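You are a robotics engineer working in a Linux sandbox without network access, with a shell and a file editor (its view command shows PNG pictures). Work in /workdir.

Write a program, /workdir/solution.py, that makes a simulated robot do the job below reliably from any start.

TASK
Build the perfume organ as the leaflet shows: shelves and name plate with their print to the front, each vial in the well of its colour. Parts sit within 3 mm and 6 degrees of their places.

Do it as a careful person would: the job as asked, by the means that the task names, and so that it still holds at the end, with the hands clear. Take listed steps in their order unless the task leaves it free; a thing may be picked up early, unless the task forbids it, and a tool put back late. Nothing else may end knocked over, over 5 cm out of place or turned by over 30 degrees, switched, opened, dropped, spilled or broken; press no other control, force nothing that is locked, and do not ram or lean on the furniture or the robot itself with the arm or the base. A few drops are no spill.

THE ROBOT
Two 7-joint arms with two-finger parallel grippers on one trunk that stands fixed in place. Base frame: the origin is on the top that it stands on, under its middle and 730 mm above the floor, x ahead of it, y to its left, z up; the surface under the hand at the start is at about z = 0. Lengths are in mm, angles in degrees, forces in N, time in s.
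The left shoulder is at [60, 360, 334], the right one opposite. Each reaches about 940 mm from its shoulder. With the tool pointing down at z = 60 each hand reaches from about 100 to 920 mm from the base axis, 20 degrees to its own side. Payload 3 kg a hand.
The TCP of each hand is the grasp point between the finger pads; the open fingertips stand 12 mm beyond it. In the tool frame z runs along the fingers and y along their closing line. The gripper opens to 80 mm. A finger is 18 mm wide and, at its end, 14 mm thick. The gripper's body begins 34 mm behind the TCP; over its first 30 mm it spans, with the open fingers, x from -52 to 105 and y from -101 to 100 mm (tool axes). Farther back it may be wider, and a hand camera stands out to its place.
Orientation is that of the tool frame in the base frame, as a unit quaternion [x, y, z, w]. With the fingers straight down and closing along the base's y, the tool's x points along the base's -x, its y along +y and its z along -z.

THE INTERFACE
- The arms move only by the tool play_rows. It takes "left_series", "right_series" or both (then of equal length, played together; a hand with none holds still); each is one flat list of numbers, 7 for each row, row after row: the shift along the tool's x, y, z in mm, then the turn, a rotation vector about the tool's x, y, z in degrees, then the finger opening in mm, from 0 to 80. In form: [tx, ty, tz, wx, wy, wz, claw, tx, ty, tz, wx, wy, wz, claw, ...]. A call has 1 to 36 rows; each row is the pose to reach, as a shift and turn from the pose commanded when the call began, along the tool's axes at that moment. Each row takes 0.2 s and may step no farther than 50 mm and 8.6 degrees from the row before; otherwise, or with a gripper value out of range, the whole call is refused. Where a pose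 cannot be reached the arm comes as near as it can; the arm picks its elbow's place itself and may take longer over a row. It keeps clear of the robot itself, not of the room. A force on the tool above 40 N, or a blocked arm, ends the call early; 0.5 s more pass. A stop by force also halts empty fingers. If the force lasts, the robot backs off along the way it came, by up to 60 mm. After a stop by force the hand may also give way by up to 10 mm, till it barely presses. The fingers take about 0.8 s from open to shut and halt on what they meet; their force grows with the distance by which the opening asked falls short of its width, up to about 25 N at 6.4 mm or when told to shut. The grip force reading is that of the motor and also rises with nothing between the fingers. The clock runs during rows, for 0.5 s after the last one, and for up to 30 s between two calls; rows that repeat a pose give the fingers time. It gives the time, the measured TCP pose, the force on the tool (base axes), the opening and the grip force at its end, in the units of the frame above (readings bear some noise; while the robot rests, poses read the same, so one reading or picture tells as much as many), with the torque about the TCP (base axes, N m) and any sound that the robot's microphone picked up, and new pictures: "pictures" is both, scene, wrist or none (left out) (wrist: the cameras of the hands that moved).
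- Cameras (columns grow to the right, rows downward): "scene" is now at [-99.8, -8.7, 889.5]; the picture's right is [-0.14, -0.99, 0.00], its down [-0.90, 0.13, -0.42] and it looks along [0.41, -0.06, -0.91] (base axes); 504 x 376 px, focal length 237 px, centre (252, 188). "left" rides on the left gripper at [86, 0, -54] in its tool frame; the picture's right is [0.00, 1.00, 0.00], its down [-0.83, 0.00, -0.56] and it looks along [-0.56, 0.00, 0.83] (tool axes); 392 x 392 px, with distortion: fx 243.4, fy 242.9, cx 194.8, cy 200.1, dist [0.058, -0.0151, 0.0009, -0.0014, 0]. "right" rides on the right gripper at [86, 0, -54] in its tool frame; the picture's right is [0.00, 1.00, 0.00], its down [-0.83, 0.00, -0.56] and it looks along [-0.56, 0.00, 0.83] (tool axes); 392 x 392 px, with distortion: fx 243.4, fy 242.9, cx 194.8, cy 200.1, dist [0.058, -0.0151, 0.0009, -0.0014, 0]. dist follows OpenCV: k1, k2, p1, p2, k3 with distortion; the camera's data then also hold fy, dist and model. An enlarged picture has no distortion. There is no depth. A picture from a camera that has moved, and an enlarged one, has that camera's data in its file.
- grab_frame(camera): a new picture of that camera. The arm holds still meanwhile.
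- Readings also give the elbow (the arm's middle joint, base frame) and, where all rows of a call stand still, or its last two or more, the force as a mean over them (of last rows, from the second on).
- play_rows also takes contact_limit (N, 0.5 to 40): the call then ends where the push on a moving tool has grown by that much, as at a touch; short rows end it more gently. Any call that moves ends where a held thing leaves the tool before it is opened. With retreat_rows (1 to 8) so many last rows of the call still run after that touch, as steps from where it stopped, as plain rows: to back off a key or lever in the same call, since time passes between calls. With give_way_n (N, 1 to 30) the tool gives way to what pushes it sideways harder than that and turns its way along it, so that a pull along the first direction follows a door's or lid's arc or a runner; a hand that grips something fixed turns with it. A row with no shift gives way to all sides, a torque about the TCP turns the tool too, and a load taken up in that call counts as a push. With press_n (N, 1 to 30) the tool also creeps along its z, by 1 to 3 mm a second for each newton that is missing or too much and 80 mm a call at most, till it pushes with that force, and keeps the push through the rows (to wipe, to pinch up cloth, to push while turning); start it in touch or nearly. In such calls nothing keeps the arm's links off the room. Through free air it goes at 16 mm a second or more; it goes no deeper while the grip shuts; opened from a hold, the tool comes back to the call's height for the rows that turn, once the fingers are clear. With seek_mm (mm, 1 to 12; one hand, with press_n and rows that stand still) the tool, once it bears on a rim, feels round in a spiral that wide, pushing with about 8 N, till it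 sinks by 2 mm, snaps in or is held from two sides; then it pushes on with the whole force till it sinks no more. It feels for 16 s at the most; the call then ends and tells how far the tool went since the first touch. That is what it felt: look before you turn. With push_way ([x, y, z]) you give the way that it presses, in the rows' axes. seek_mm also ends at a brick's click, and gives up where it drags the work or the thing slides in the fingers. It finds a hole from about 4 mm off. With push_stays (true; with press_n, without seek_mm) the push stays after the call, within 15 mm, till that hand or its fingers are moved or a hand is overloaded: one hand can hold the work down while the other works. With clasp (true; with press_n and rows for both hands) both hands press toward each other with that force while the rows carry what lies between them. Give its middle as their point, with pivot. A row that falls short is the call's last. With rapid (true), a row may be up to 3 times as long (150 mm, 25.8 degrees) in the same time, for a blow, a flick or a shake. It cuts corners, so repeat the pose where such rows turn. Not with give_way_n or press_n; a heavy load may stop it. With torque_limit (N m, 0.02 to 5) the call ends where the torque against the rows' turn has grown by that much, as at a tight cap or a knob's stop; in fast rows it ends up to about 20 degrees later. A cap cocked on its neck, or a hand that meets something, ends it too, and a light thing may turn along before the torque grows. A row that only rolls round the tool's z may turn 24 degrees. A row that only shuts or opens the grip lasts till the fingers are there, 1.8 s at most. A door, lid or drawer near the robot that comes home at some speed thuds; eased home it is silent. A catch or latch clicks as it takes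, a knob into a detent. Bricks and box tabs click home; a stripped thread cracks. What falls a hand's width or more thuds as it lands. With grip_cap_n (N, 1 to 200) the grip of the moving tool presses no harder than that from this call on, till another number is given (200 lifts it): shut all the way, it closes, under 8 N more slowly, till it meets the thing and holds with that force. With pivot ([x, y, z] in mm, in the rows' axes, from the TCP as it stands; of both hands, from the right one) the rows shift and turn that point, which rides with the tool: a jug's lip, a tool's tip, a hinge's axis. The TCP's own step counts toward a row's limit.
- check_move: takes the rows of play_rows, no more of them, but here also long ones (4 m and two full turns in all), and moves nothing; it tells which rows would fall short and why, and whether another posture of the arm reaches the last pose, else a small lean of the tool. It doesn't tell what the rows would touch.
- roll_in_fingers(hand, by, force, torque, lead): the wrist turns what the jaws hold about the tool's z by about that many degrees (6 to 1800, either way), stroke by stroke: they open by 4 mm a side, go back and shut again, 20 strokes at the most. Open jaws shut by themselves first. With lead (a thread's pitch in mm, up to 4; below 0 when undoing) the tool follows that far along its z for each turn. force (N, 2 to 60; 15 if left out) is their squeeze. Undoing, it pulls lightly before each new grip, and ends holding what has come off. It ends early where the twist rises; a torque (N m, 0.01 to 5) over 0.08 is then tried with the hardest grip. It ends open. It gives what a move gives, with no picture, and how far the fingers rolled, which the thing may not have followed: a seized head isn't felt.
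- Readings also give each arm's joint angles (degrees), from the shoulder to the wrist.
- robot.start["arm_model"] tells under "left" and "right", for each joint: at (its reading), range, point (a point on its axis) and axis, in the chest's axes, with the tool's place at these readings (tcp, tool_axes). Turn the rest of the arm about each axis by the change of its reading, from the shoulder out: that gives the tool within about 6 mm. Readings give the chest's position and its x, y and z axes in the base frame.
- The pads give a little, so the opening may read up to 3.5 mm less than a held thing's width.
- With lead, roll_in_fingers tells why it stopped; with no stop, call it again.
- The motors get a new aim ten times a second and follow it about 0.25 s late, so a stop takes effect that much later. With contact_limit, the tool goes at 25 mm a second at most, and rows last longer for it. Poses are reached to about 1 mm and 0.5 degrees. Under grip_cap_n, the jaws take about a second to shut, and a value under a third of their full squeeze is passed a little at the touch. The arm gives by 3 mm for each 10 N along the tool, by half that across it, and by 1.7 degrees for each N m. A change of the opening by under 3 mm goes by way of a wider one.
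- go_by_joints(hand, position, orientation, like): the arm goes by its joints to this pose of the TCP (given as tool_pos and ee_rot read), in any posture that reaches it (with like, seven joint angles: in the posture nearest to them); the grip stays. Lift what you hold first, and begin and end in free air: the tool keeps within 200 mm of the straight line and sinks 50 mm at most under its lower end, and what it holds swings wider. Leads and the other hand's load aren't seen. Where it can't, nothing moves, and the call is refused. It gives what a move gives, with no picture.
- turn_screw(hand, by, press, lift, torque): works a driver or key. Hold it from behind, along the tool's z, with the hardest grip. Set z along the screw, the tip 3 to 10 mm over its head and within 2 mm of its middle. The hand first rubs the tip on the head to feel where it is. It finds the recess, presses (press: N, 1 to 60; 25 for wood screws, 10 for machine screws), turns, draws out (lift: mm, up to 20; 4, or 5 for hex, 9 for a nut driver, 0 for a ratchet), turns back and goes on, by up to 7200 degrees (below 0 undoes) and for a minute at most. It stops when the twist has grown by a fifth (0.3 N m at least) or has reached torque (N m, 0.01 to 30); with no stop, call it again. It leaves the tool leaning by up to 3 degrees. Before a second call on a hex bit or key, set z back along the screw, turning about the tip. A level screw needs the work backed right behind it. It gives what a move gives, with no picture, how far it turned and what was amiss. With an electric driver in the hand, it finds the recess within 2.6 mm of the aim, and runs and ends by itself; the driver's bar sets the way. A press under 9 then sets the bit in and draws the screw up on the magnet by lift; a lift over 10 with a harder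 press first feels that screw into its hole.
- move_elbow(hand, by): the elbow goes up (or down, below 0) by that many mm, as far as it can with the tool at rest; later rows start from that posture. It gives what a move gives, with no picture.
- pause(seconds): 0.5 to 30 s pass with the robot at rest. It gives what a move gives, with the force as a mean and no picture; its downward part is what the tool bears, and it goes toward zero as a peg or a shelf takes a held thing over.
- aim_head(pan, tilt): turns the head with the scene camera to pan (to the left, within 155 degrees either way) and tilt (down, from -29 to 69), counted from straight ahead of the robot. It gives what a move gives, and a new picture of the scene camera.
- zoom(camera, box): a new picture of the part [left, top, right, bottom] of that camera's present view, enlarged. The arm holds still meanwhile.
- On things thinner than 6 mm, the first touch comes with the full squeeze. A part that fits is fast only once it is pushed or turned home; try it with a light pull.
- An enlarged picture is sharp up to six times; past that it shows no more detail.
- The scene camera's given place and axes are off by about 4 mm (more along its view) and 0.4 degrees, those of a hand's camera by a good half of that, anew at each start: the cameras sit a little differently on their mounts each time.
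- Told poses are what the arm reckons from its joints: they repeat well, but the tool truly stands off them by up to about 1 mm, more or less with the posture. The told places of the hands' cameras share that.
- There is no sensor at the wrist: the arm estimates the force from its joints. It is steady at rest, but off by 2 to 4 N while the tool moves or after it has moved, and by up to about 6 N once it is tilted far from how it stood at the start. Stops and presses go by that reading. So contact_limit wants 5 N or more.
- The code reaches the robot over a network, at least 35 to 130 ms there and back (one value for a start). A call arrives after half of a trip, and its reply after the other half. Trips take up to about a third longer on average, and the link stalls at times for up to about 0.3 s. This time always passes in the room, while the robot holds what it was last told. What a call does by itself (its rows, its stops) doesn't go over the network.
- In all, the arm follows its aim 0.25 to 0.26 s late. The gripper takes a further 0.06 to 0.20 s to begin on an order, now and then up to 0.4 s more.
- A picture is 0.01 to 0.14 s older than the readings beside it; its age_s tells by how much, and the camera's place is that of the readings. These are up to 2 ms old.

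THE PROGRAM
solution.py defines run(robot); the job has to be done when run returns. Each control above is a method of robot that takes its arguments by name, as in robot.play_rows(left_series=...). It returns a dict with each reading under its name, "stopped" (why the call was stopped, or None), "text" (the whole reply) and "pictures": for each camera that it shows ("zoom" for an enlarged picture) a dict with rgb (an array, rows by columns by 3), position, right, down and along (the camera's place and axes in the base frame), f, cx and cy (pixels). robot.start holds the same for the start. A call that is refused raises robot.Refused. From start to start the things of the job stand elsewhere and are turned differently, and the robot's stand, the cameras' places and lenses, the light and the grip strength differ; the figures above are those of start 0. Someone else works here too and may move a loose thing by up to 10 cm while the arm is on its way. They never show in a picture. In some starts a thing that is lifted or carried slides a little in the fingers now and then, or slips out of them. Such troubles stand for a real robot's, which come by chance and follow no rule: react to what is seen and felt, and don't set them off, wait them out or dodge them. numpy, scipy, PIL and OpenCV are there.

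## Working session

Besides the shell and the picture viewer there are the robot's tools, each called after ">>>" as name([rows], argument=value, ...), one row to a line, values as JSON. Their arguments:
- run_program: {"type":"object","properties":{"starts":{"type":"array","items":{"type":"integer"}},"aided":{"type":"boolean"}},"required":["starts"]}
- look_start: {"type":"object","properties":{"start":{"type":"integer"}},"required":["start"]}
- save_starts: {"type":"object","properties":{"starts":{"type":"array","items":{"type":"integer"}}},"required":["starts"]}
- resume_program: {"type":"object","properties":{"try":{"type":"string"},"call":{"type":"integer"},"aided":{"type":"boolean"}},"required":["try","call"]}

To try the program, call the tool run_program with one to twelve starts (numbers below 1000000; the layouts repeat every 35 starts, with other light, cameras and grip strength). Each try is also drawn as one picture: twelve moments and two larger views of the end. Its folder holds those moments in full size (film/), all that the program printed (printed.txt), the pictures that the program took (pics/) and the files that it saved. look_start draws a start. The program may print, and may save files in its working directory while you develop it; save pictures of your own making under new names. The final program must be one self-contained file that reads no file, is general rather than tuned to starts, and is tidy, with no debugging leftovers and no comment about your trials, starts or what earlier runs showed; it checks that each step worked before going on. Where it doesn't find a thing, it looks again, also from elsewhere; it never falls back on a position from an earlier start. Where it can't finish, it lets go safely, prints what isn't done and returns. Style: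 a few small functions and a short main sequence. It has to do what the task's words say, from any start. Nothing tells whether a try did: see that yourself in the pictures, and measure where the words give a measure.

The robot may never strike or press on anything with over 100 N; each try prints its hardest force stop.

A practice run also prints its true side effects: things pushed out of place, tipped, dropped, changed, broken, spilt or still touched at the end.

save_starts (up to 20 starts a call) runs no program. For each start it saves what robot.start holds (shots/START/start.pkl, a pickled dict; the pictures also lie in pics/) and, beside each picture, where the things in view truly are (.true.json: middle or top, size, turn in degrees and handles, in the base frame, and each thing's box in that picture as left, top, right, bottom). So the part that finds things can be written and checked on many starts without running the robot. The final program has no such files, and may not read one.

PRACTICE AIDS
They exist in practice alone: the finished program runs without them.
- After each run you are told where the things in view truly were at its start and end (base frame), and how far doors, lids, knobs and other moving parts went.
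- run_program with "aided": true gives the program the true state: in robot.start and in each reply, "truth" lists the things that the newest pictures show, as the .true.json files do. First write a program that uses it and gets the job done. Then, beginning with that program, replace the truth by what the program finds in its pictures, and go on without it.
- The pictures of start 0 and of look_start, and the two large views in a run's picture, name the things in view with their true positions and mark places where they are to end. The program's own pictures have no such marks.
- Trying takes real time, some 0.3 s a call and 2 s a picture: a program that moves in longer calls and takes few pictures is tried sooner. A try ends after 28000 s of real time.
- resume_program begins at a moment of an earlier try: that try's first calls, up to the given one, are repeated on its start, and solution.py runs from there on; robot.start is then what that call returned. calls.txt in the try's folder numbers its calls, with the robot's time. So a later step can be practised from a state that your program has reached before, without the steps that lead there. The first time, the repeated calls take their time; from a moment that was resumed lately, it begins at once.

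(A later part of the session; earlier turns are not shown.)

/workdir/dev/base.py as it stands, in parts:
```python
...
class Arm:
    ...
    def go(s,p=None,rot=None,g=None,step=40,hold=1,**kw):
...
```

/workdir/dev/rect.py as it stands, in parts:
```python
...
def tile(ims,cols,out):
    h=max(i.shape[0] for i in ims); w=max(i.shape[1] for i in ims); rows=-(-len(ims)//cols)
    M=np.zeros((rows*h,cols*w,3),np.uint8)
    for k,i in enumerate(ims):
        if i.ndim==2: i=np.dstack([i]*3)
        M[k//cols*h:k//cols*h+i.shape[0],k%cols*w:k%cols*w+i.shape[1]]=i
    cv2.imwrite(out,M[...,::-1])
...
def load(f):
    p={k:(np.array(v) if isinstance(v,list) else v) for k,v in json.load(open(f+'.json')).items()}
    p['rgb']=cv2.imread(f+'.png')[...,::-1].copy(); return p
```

View /workdir/dev/m.png

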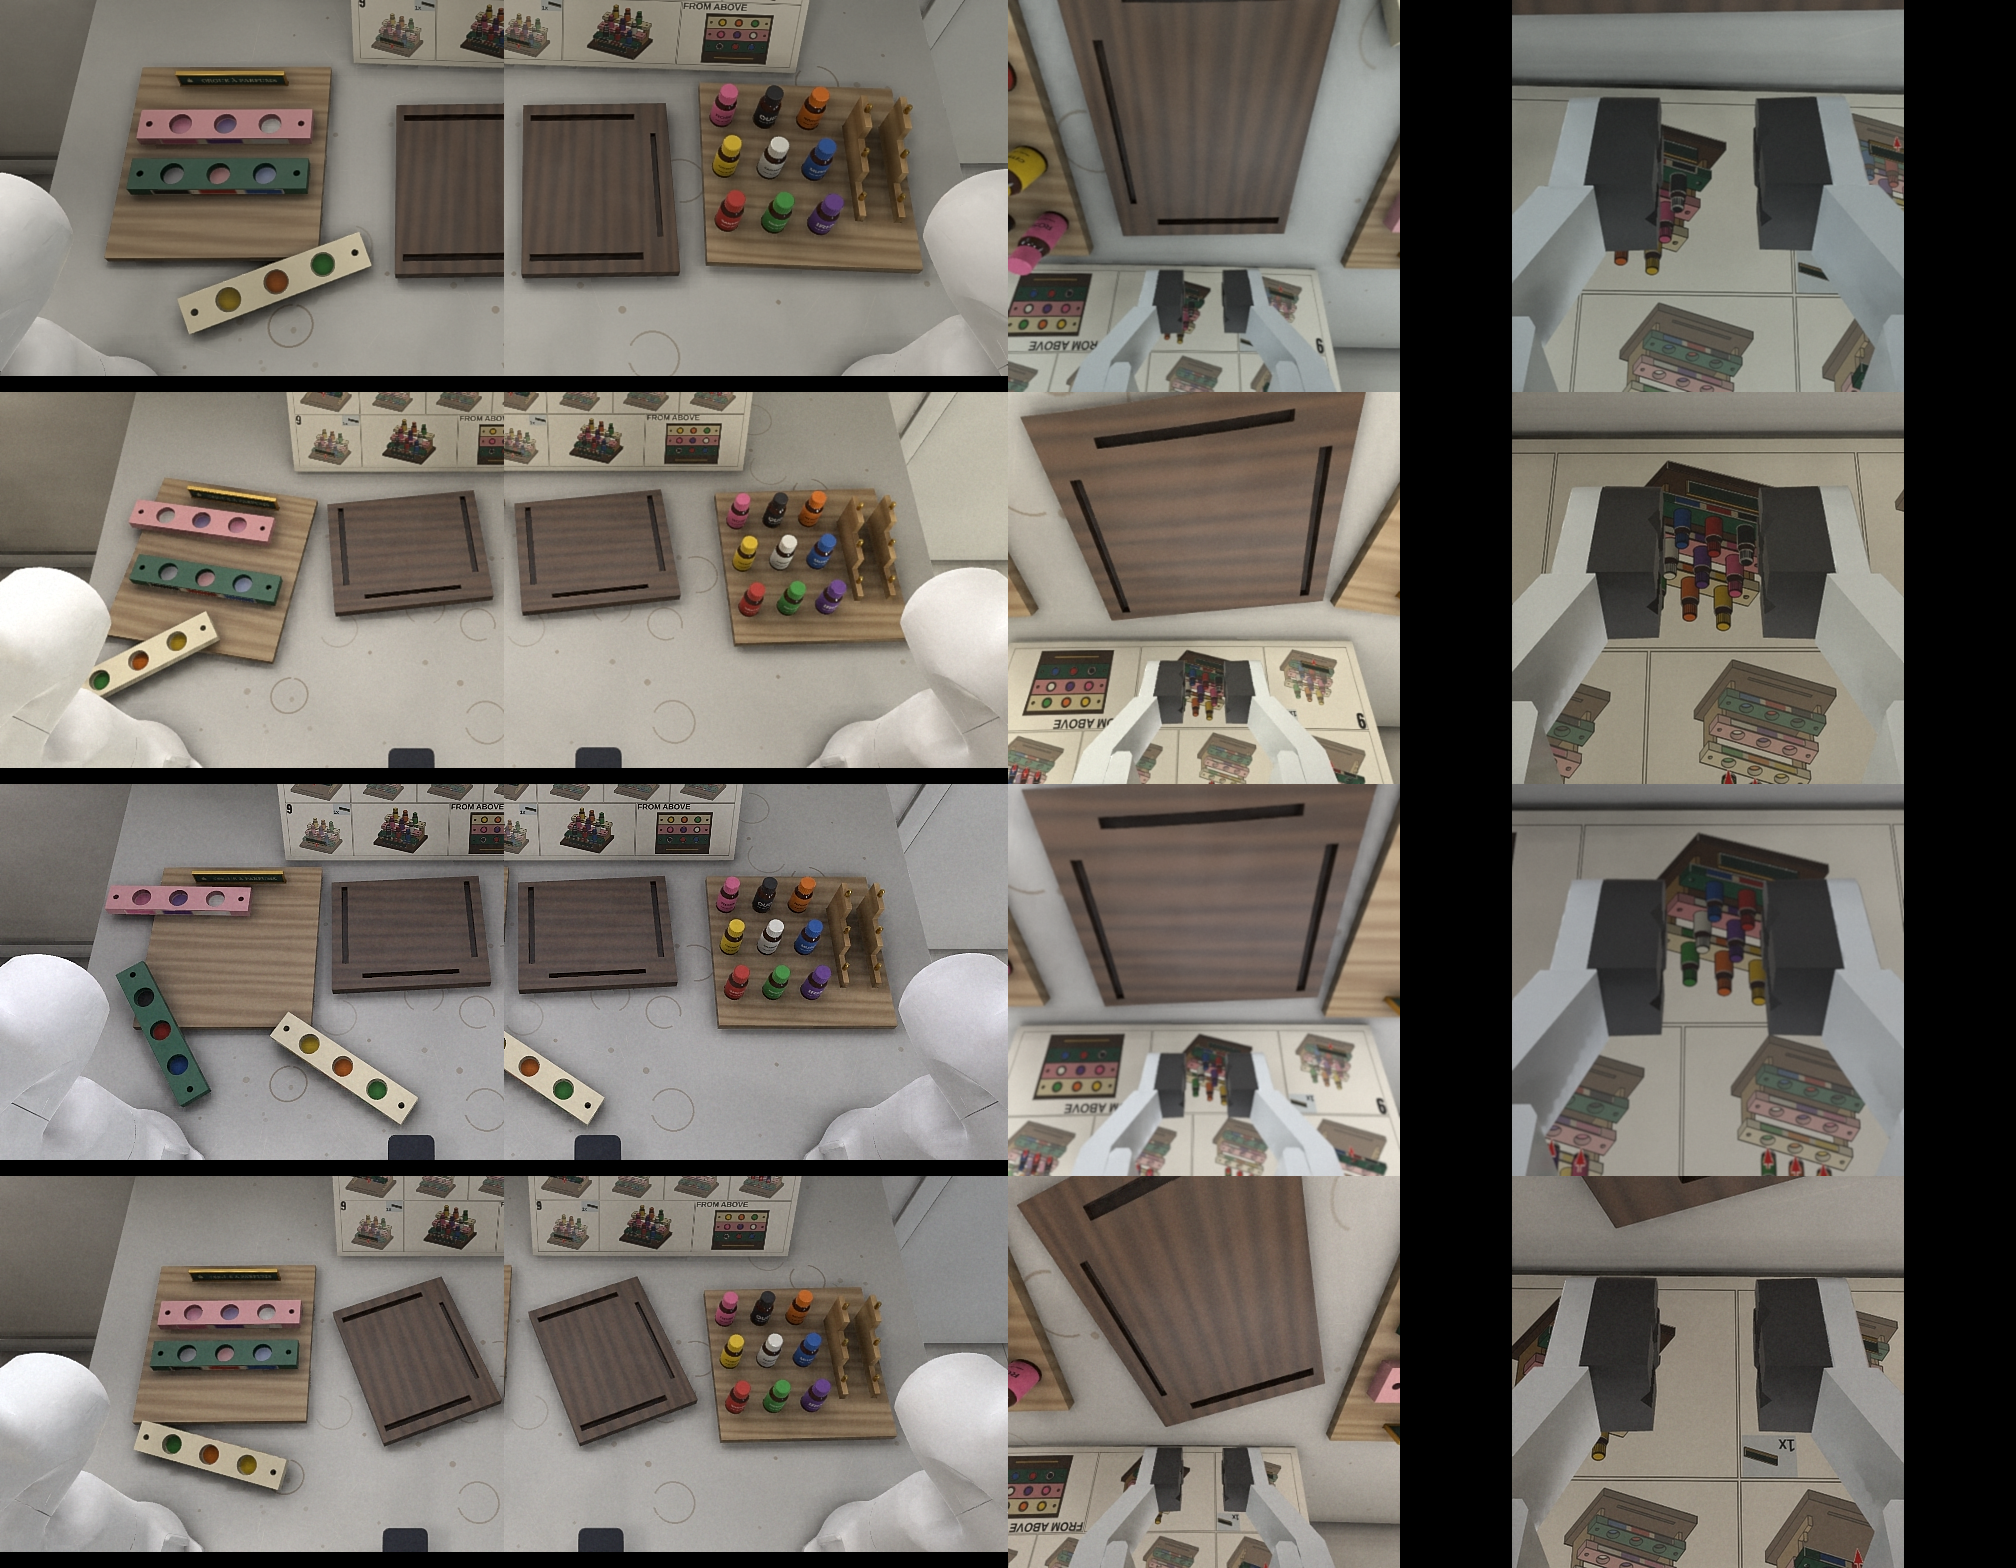

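```bash
mkdir -p /workdir/src; cd /workdir; cat > src/a_geometry.py <<'E'
"""Builds the perfume organ in the order of its leaflet.

Every part is a small solid model. It is found in the head camera's pictures by colour and outline, fitted
to the edges in a hand camera's pictures, carried to its place, and looked at again once it is let go.
Poses are 4 x 4 matrices; lengths are in mm and angles in degrees.
"""
import itertools
from dataclasses import dataclass

import cv2
import numpy as np
from scipy.ndimage import gaussian_filter1d, maximum_filter1d
from scipy.spatial.transform import Rotation


# ---------------------------------------------------------------- poses

def shift(x=0.0, y=0.0, z=0.0):
    pose = np.eye(4)
    pose[:3, 3] = x, y, z
    return pose


def turn(x=0.0, y=0.0, z=0.0):
    pose = np.eye(4)
    pose[:3, :3] = Rotation.from_rotvec([x, y, z], degrees=True).as_matrix()
    return pose


def step(six):
    return shift(*six[:3]) @ turn(*six[3:])


def inv(pose):
    return np.linalg.inv(pose)


def between(a, b):
    """The shift and rotation vector that lead from pose a to pose b, in a's axes."""
    d = inv(a) @ b
    return np.r_[d[:3, 3], Rotation.from_matrix(d[:3, :3]).as_rotvec(degrees=True)]


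def carry(pose, points):
    return points @ pose[:3, :3].T + pose[:3, 3]


def norm(v):
    return np.linalg.norm(v, axis=-1)


def unit(v):
    return v / np.maximum(norm(v), 1e-9)[..., None]


def heading(pose):
    return np.degrees(np.arctan2(pose[1, 0], pose[0, 0]))


# ---------------------------------------------------------------- solids

def line(a, b, pitch=3.0):
    """Edge samples along a line: rows of point and direction."""
    a, b = np.array(a, float), np.array(b, float)
    n = max(2, int(norm(b - a) / pitch))
    share = (np.arange(n)[:, None] + 0.75) / (n + 0.5)
    return np.hstack([a + share * (b - a), np.tile(unit(b - a), (n, 1))])


def loop(corners, pitch=3.0):
    return np.vstack([line(a, b, pitch) for a, b in zip(corners, np.roll(corners, -1, 0))])


def rectangle(x, y, z, half_x, half_y):
    return np.array([[x + i * half_x, y + j * half_y, z] for i, j in ((-1, -1), (1, -1), (1, 1), (-1, 1))])


def prism(corners, along, pitch=3.0):
    corners = np.array(corners, float)
    return np.vstack([loop(corners, pitch), loop(corners + along, pitch)]
                     + [line(c, c + along, pitch) for c in corners])


def circle(x, y, z, radius, n=24):
    a = np.arange(n) * 2 * np.pi / n
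    c, s, o = np.cos(a), np.sin(a), np.zeros(n)
    return np.c_[x + radius * c, y + radius * s, z + o, -s, c, o]


class Shape:
    """Boxes (x0, x1, y0, y1, z0, z1) and upright rods (x, y, radius, z0, z1), with the edges that show on
    them and spots (point, normal, colour, weight) that tell their colours."""

    def __init__(self, boxes=(), rods=(), edges=(), spots=()):
        self.boxes = np.array(boxes, float).reshape(-1, 3, 2)
        self.rods = np.array(rods, float).reshape(-1, 5)
        self.edges = np.vstack([np.zeros((0, 6)), *edges])
        self.spots = spots
        around = [[[x - r, x + r], [y - r, y + r], [z0, z1]] for x, y, r, z0, z1 in self.rods]
        self.blocks = np.vstack([self.boxes, np.reshape(around, (-1, 3, 2))])
        self.corners = np.array([c for b in self.blocks for c in itertools.product(*b)])
        self.middle = (self.corners.min(0) + self.corners.max(0)) / 2

    def distance(self, points):
        """How far points lie outside the solid; below zero inside."""
        x, y, z = np.moveaxis(points, -1, 0)
        d = np.full(x.shape, np.inf)
        for (x0, x1), (y0, y1), (z0, z1) in self.boxes:
            d = np.minimum(d, np.max([x0 - x, x - x1, y0 - y, y - y1, z0 - z, z - z1], 0))
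        for x0, y0, r, z0, z1 in self.rods:
            d = np.minimum(d, np.max([np.hypot(x - x0, y - y0) - r, z0 - z, z - z1], 0))
        return d

    def outline(self, eye):
        """The edges, with the flanks of the rods as they show from the eye."""
        flanks = []
        for x, y, r, z0, z1 in self.rods:
            way = np.arctan2(eye[1] - y, eye[0] - x)
            half = np.arccos(min(1.0, r / np.hypot(eye[0] - x, eye[1] - y)))
            for a in (way - half, way + half):
                foot = x + r * np.cos(a), y + r * np.sin(a)
                flanks.append(line((*foot, z0 + 1), (*foot, z1 - 1), 2.0))
        return np.vstack([self.edges, *flanks])
E
cat > src/b_kit.py <<'E'


# ---------------------------------------------------------------- the kit
# A part's frame: the origin under its middle, x to the right as seen from the front, y to the back, z up.

BASE_TOP, SLOT_FLOOR, SIDE_X, SIDE_Y, PLATE_Y = 16.0, 6.0, 95.0, 16.0, -72.0
STEP_Y, STEP_Z, PEG = (44.0, 0.0, -44.0), (82.0, 54.0, 26.0), 14.0
SHELF_TOP, WELL_X, WELL_FLOOR = 16.0, (-56.0, 0.0, 56.0), 5.0
VIAL_TOP, PLATE_TOP = 68.0, 34.0
LEAFLET = {"cream": ("yellow", "orange", "green"), "rose": ("pink", "purple", "white"),
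           "teal": ("black", "red", "blue")}
UP, FRONT = (0, 0, 1), (0, -1, 0)


def base_shape():
    slots = [rectangle(x, SIDE_Y, BASE_TOP, 4.8, 66.8) for x in (-SIDE_X, SIDE_X)]
    slots.append(rectangle(0, PLATE_Y, BASE_TOP, 70.8, 3.8))
    return Shape(boxes=[(-115, 115, -92, 92, 0, BASE_TOP)],
                 edges=[loop(rectangle(0, 0, BASE_TOP, 115, 92), 5.0), *map(loop, slots)])


def side_shape():
    profile = [(-4, -66, 0), (-4, 66, 0)] + [(-4, y + d, z) for y, z in zip(STEP_Y, STEP_Z) for d in (22, -22)]
    edges = prism(profile, (8, 0, 0), 2.5)
    return Shape(boxes=[(-4, 4, y - 22, 66, 0, z) for y, z in zip(STEP_Y, STEP_Z)],
                 rods=[(0, y, 3.5, z, z + PEG - 2.5) for y, z in zip(STEP_Y, STEP_Z)], edges=[edges])


def shelf_shape(colour):
    rims = [circle(x, 0, SHELF_TOP, 14.3) for x in WELL_X] + [circle(x, 0, SHELF_TOP, 4.3, 12) for x in (-95, 95)]
    return Shape(boxes=[(-108, 108, -21, 21, 0, SHELF_TOP)],
                 edges=[prism(rectangle(0, 0, 0, 108, 21), (0, 0, SHELF_TOP), 4.0), *rims])


def vial_shape(colour):
    return Shape(rods=[(0, 0, 13.5, 0, 42), (0, 0, 10.5, 51, VIAL_TOP)],
                 edges=[circle(0, 0, VIAL_TOP, 10.5, 32), circle(0, 0, 0, 13.5, 32), circle(0, 0, 51, 10.5)])


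def plate_shape():
    return Shape(boxes=[(-70, 70, -3, 3, 0, PLATE_TOP)], edges=[prism(rectangle(0, 0, 0, 70, 3), (0, 0, PLATE_TOP), 2.0)])
E
cat > src/c_fit.py <<'E'


# ---------------------------------------------------------------- fitting a solid to the edges in pictures

class View:
    """A picture without distortion and the pose of its camera (x right, y down, z along)."""

    def __init__(self, picture):
        self.rgb = picture["rgb"].astype(np.float32)
        self.f, self.centre = picture["f"], np.array([picture["cx"], picture["cy"]])
        self.size = np.array(self.rgb.shape[1::-1])
        self.pose = shift(*picture["position"])
        self.pose[:3, :3] = Rotation.from_matrix(np.array([picture[k] for k in ("right", "down", "along")]).T).as_matrix()

    @property
    def eye(self):
        return self.pose[:3, 3]

    def pixels(self, points):
        p = (points - self.eye) @ self.pose[:3, :3]
        return self.f * p[..., :2] / np.maximum(p[..., 2:], 1.0) + self.centre

    def shows(self, pixels, margin=3):
        return ((pixels > margin) & (pixels < self.size - margin)).all(-1)

    def colours(self, pixels):
        at = (pixels - 0.5).astype(np.float32).reshape(len(pixels), -1, 2)
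        return cv2.remap(self.rgb, at, None, cv2.INTER_LINEAR, borderMode=cv2.BORDER_REPLICATE).reshape(*pixels.shape[:-1], 3)


def in_sight(points, eye, solids):
    """Which points no solid (shape, pose) hides from the eye."""
    rays = points[:, None] + unit(eye - points)[:, None] * np.r_[1.2, 2.5:20:2.5, 20:220:4.0][:, None]
    seen = np.ones(len(points), bool)
    for shape, pose in solids:
        local = carry(inv(pose), rays)
        near = ((local > shape.corners.min(0)) & (local < shape.corners.max(0))).all(-1)
        near &= norm(rays - points[:, None]) < norm(eye - points)[:, None] - 25
        seen[np.nonzero(near)[0][shape.distance(local[near]) < -0.05]] = False
    return seen


class Scan:
    """The contrast across each edge sample of a solid, and how the samples move with its pose."""

    def __init__(self, shape, pose, view, solids, reach_mm):
        outline = shape.outline(carry(inv(pose), view.eye))
        points = carry(pose, outline[:, :3])
        keep = view.shows(view.pixels(points))
        keep[keep] = in_sight(points[keep], view.eye, [(shape, pose), *solids])
        self.local, points, ways = outline[keep, :3], points[keep], outline[keep, 3:] @ pose[:3, :3].T
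        self.view, self.at = view, view.pixels(points)
        along = unit(view.pixels(points + 0.1 * ways) - self.at)
        self.across = along[:, ::-1] * [1, -1]
        self.scale = view.f / norm(carry(pose, shape.middle) - view.eye)
        self.reach = int(np.clip(reach_mm * self.scale, 5, 90))
        nudges = [step(1e-2 * e) for e in np.eye(6)]
        about = shift(*shape.middle)
        self.slopes = np.array([self.moved(pose @ about @ n @ inv(about)) for n in nudges]).T * 1e2
        self.contrast = np.zeros((0, 2 * self.reach + 1))
        if keep.any():
            offsets = np.arange(-self.reach, self.reach + 1)[:, None, None] * self.across[:, None, None]
            strip = view.colours(self.at[:, None, None] + offsets + np.arange(-2, 3)[:, None] * along[:, None, None])
            change = norm(gaussian_filter1d(strip.mean(2), 1.0, axis=1, order=1))
            self.change = change
            self.contrast = change / (change + 1.5 + 0.03 * gaussian_filter1d(strip.mean((2, 3)), 2.0, axis=1))

    def moved(self, pose):
        return ((self.view.pixels(carry(pose, self.local)) - self.at) * self.across).sum(1)

    def agreement(self, sixes, blur):
        """The summed contrast under the samples for each of many small steps of the pose."""
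        spread = gaussian_filter1d(maximum_filter1d(self.contrast, 2 * int(blur) + 1, axis=1), max(blur, 0.5), axis=1)
        index = np.clip(np.rint(sixes @ self.slopes.T).astype(int) + self.reach, 0, 2 * self.reach)
        return spread[np.arange(len(spread)), index].sum(1)

    def nearest_edges(self):
        """Offset (px) and contrast of the best edge close to each sample."""
        c, rows = self.change, np.arange(len(self.change))
        peak = (c[:, 1:-1] >= c[:, :-2]) & (c[:, 1:-1] > c[:, 2:])
        offsets = np.arange(1 - self.reach, self.reach)
        k = np.argmax(peak * self.contrast[:, 1:-1] / (1 + (offsets / 3.0) ** 2), 1) + 1
        a, b, d = c[rows, k - 1], c[rows, k], c[rows, k + 1]
        return k - self.reach + 0.5 * (a - d) / np.minimum(a - 2 * b + d, -1e-6), self.contrast[rows, k] * peak[rows, k - 1]


def fit(shape, guess, views, doubt, solids=()):
    """The pose near the guess at which the solid's edges lie on those in the views, and the share of them that do.
    doubt is the covariance of the guess, in the solid's axes about its middle."""
    about = shift(*shape.middle)
    rng = np.random.default_rng(0)
    sigma = np.sqrt(np.diag(doubt))
    reach = 2.5 * (sigma[:3].max() + np.radians(sigma[3:].max()) * norm(shape.corners - shape.middle).max())
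    scans = [s for s in (Scan(shape, guess, v, solids, reach) for v in views) if len(s.at)]
    if sum(len(s.at) for s in scans) < 12:
        return guess, 0.0
    trust = np.linalg.inv(doubt)
    six, cloud = np.zeros(6), doubt * 1.5
    for _ in range(7):
        sixes = np.vstack([six, rng.multivariate_normal(six, cloud, 1500)])
        blurs = [0.25 * np.sqrt(np.mean((s.slopes @ cloud * s.slopes).sum(1))) for s in scans]
        score = sum(s.agreement(sixes, b) for s, b in zip(scans, blurs)) - 0.5 * (sixes @ trust * sixes).sum(1)
        best = sixes[np.argsort(-score)[:40]]
        six, cloud = best[:10].mean(0), np.cov(best.T) + cloud * 0.02
    for tolerance in (2.5, 1.5, 1.0):
        pose = guess @ about @ step(six) @ inv(about)
        scans = [s for s in (Scan(shape, pose, v, solids, 0) for v in views) if len(s.at)]
        if not scans:
            return guess, 0.0
        slopes = np.vstack([s.slopes for s in scans])
        offsets, contrast = np.hstack([s.nearest_edges() for s in scans])
        change = np.zeros(6)
        for _ in range(8):
            miss = offsets - slopes @ change
            weight = contrast ** 2 / (1 + (miss / tolerance) ** 2) ** 2
            change = np.linalg.solve(slopes.T * weight @ slopes + trust, slopes.T * weight @ offsets - trust @ six)
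        six = six + change
    return guess @ about @ step(six) @ inv(about), float(np.mean((np.abs(miss) < 1.3) & (contrast > 0.3)))
E
cat > dev/lib.py <<'E'
import glob,pickle,sys,time
for f in sorted(glob.glob('/workdir/src/*.py')): exec(compile(open(f).read(),f,'exec'))
sys.path.insert(0,'/workdir/dev')
from rect import tile
np.set_printoptions(suppress=True,precision=2,linewidth=170)
def draw(view,items,solids=(),k=2,gain=1.0):
    im=cv2.resize(np.clip(view.rgb*gain,0,255).astype(np.uint8),None,fx=k,fy=k,interpolation=cv2.INTER_CUBIC)
    for shape,pose in items:
        s=Scan(shape,pose,view,[x for x in list(items)+list(solids) if x[1] is not pose],0)
        if not len(s.at): continue
        o,c=s.nearest_edges()
        for p,oo,cc in zip(s.at,o,c):
            cv2.circle(im,tuple(np.rint((p*k-.5)*4).astype(int)),4,(0,255,0) if abs(oo)<1.3 and cc>.3 else (255,0,0),-1,cv2.LINE_AA,2)
    return im
NAMES={'cream':'cream','pink':'rose','green':'teal'}
def true_pose(t):
    n=t['name']; h=t['size'][2]
    return shift(*t['centre'])@turn(z=t['yaw'])@shift(z=-h/2)
def true_shape(t):
    n=t['name']
    if 'base' in n: return base_shape()
    if 'side' in n: return side_shape()
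    if 'shelf' in n: return shelf_shape(NAMES[n.split()[0]])
    if 'vial' in n: return vial_shape(n.split()[0])
    if 'plate' in n: return plate_shape()
E
cat > dev/t1.py <<'E'
exec(open('dev/lib.py').read())
ims=[]
for s in (3,10):
    S=pickle.load(open(f'runs/010_start{s}/S.pkl','rb'))
    V=[View(p) for p in S['survey']]
    items=[(true_shape(t),true_pose(t)) for t in S['truth']]
    out=[]
    for t,(sh,P) in zip(S['truth'],items):
        t0=time.time()
        d=np.array([4,4,1,.3,.3,2.]) 
        if t['tilt']: d[3:5]=12,4
        Q,q=fit(sh,P,V,np.diag(d**2),[x for x in items if x[1] is not P])
        out.append((sh,Q)); print(s,t['name'],t['tilt'],between(P,Q),round(q,2),round(time.time()-t0,2))
    ims+=[draw(v,out) for v in V]
tile(ims,2,'dev/m.png')
E
python3 dev/t1.py
```

```text
3 organ base 0 [-2.39  3.96  2.26 -0.1  -0.06 -0.15] 1.0 0.28
3 stepped side 0 [-3.04 -0.13 -0.04 -0.   -0.16 -0.38] 0.73 0.14
3 stepped side 0 [-3.07 -0.22 -0.1  -0.11 -0.08 -0.34] 0.8 0.16
3 green organ shelf 0 [-5.79 -2.02  0.63  0.13  0.17  0.27] 0.98 0.15
3 black essence vial 0 [-3.85 -0.03 -0.15  0.07 -0.06  0.  ] 0.84 0.07
3 red essence vial 0 [-3.47 -0.41 -0.21  0.12 -0.04  0.  ] 0.97 0.06
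3 blue essence vial 0 [-3.08  0.26 -0.18  0.16 -0.02  0.  ] 0.98 0.06
3 pink organ shelf 0 [-6.21 -1.67  0.21 -0.03  0.18  0.29] 0.94 0.13
3 pink essence vial 0 [-3.88  0.75 -0.14  0.11 -0.04  0.  ] 0.98 0.07
3 purple essence vial 0 [-2.77 -0.03 -0.19  0.1  -0.1   0.  ] 0.98 0.06
3 white essence vial 0 [-3.37  0.12 -0.11  0.05 -0.15 -0.  ] 0.97 0.06
3 cream organ shelf 23 [-5.51  1.72  1.   20.16  0.91  0.33] 1.0 0.14
3 yellow essence vial 0 [-3.67  0.57 -0.17  0.08 -0.11  0.  ] 0.97 0.06
3 orange essence vial 0 [-3.42  0.38 -0.22  0.13 -0.04  0.  ] 0.94 0.06
3 green essence vial 0 [-3.08  0.35 -0.18  0.1  -0.07  0.  ] 0.97 0.06
3 name plate 0 [-9.32  4.33  0.26  0.12 -0.03 -0.02] 0.95 0.12
10 organ base 0 [ 1.26 -3.1  -0.09 -0.21 -0.06 -0.33] 1.0 0.36
10 stepped side 0 [ 2.5  -2.16 -0.02 -0.04 -0.11 -0.08] 0.71 0.13
10 stepped side 0 [ 2.32 -2.53 -0.18 -0.11 -0.05 -0.11] 0.81 0.15
10 green organ shelf 0 [ 2.82 -1.86 -0.58  0.04 -0.21  0.35] 0.97 0.15
10 black essence vial 0 [ 2.1  -1.35 -0.16  0.05 -0.1   0.  ] 0.89 0.07
10 red essence vial 0 [ 2.01 -2.12 -0.2   0.14 -0.04  0.  ] 0.97 0.06
10 blue essence vial 0 [ 2.63 -1.64 -0.07  0.1  -0.05  0.  ] 0.97 0.06
10 pink organ shelf 0 [-2.86  2.82 -0.42 -0.01  0.14  0.19] 0.85 0.13
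10 pink essence vial 0 [ 1.96 -0.96 -0.12  0.07 -0.07  0.  ] 0.97 0.06
10 purple essence vial 0 [ 2.1  -1.51 -0.11  0.06 -0.09  0.  ] 0.97 0.06
10 white essence vial 0 [ 2.53 -1.63 -0.03  0.04 -0.09 -0.  ] 0.97 0.07
10 cream organ shelf 6 [-1.78  3.26 -0.37 -3.95  3.98  0.49] 0.78 0.14
10 yellow essence vial 0 [ 2.46 -2.18 -0.15  0.03 -0.12  0.  ] 0.97 0.06
10 orange essence vial 0 [ 2.17 -1.44 -0.15  0.1  -0.04  0.  ] 0.93 0.06
10 green essence vial 0 [ 2.23 -2.42 -0.16  0.11 -0.07  0.  ] 0.97 0.06
10 name plate 0 [-0.77  2.94  0.35 -0.27  0.03  0.44] 0.94 0.15
```

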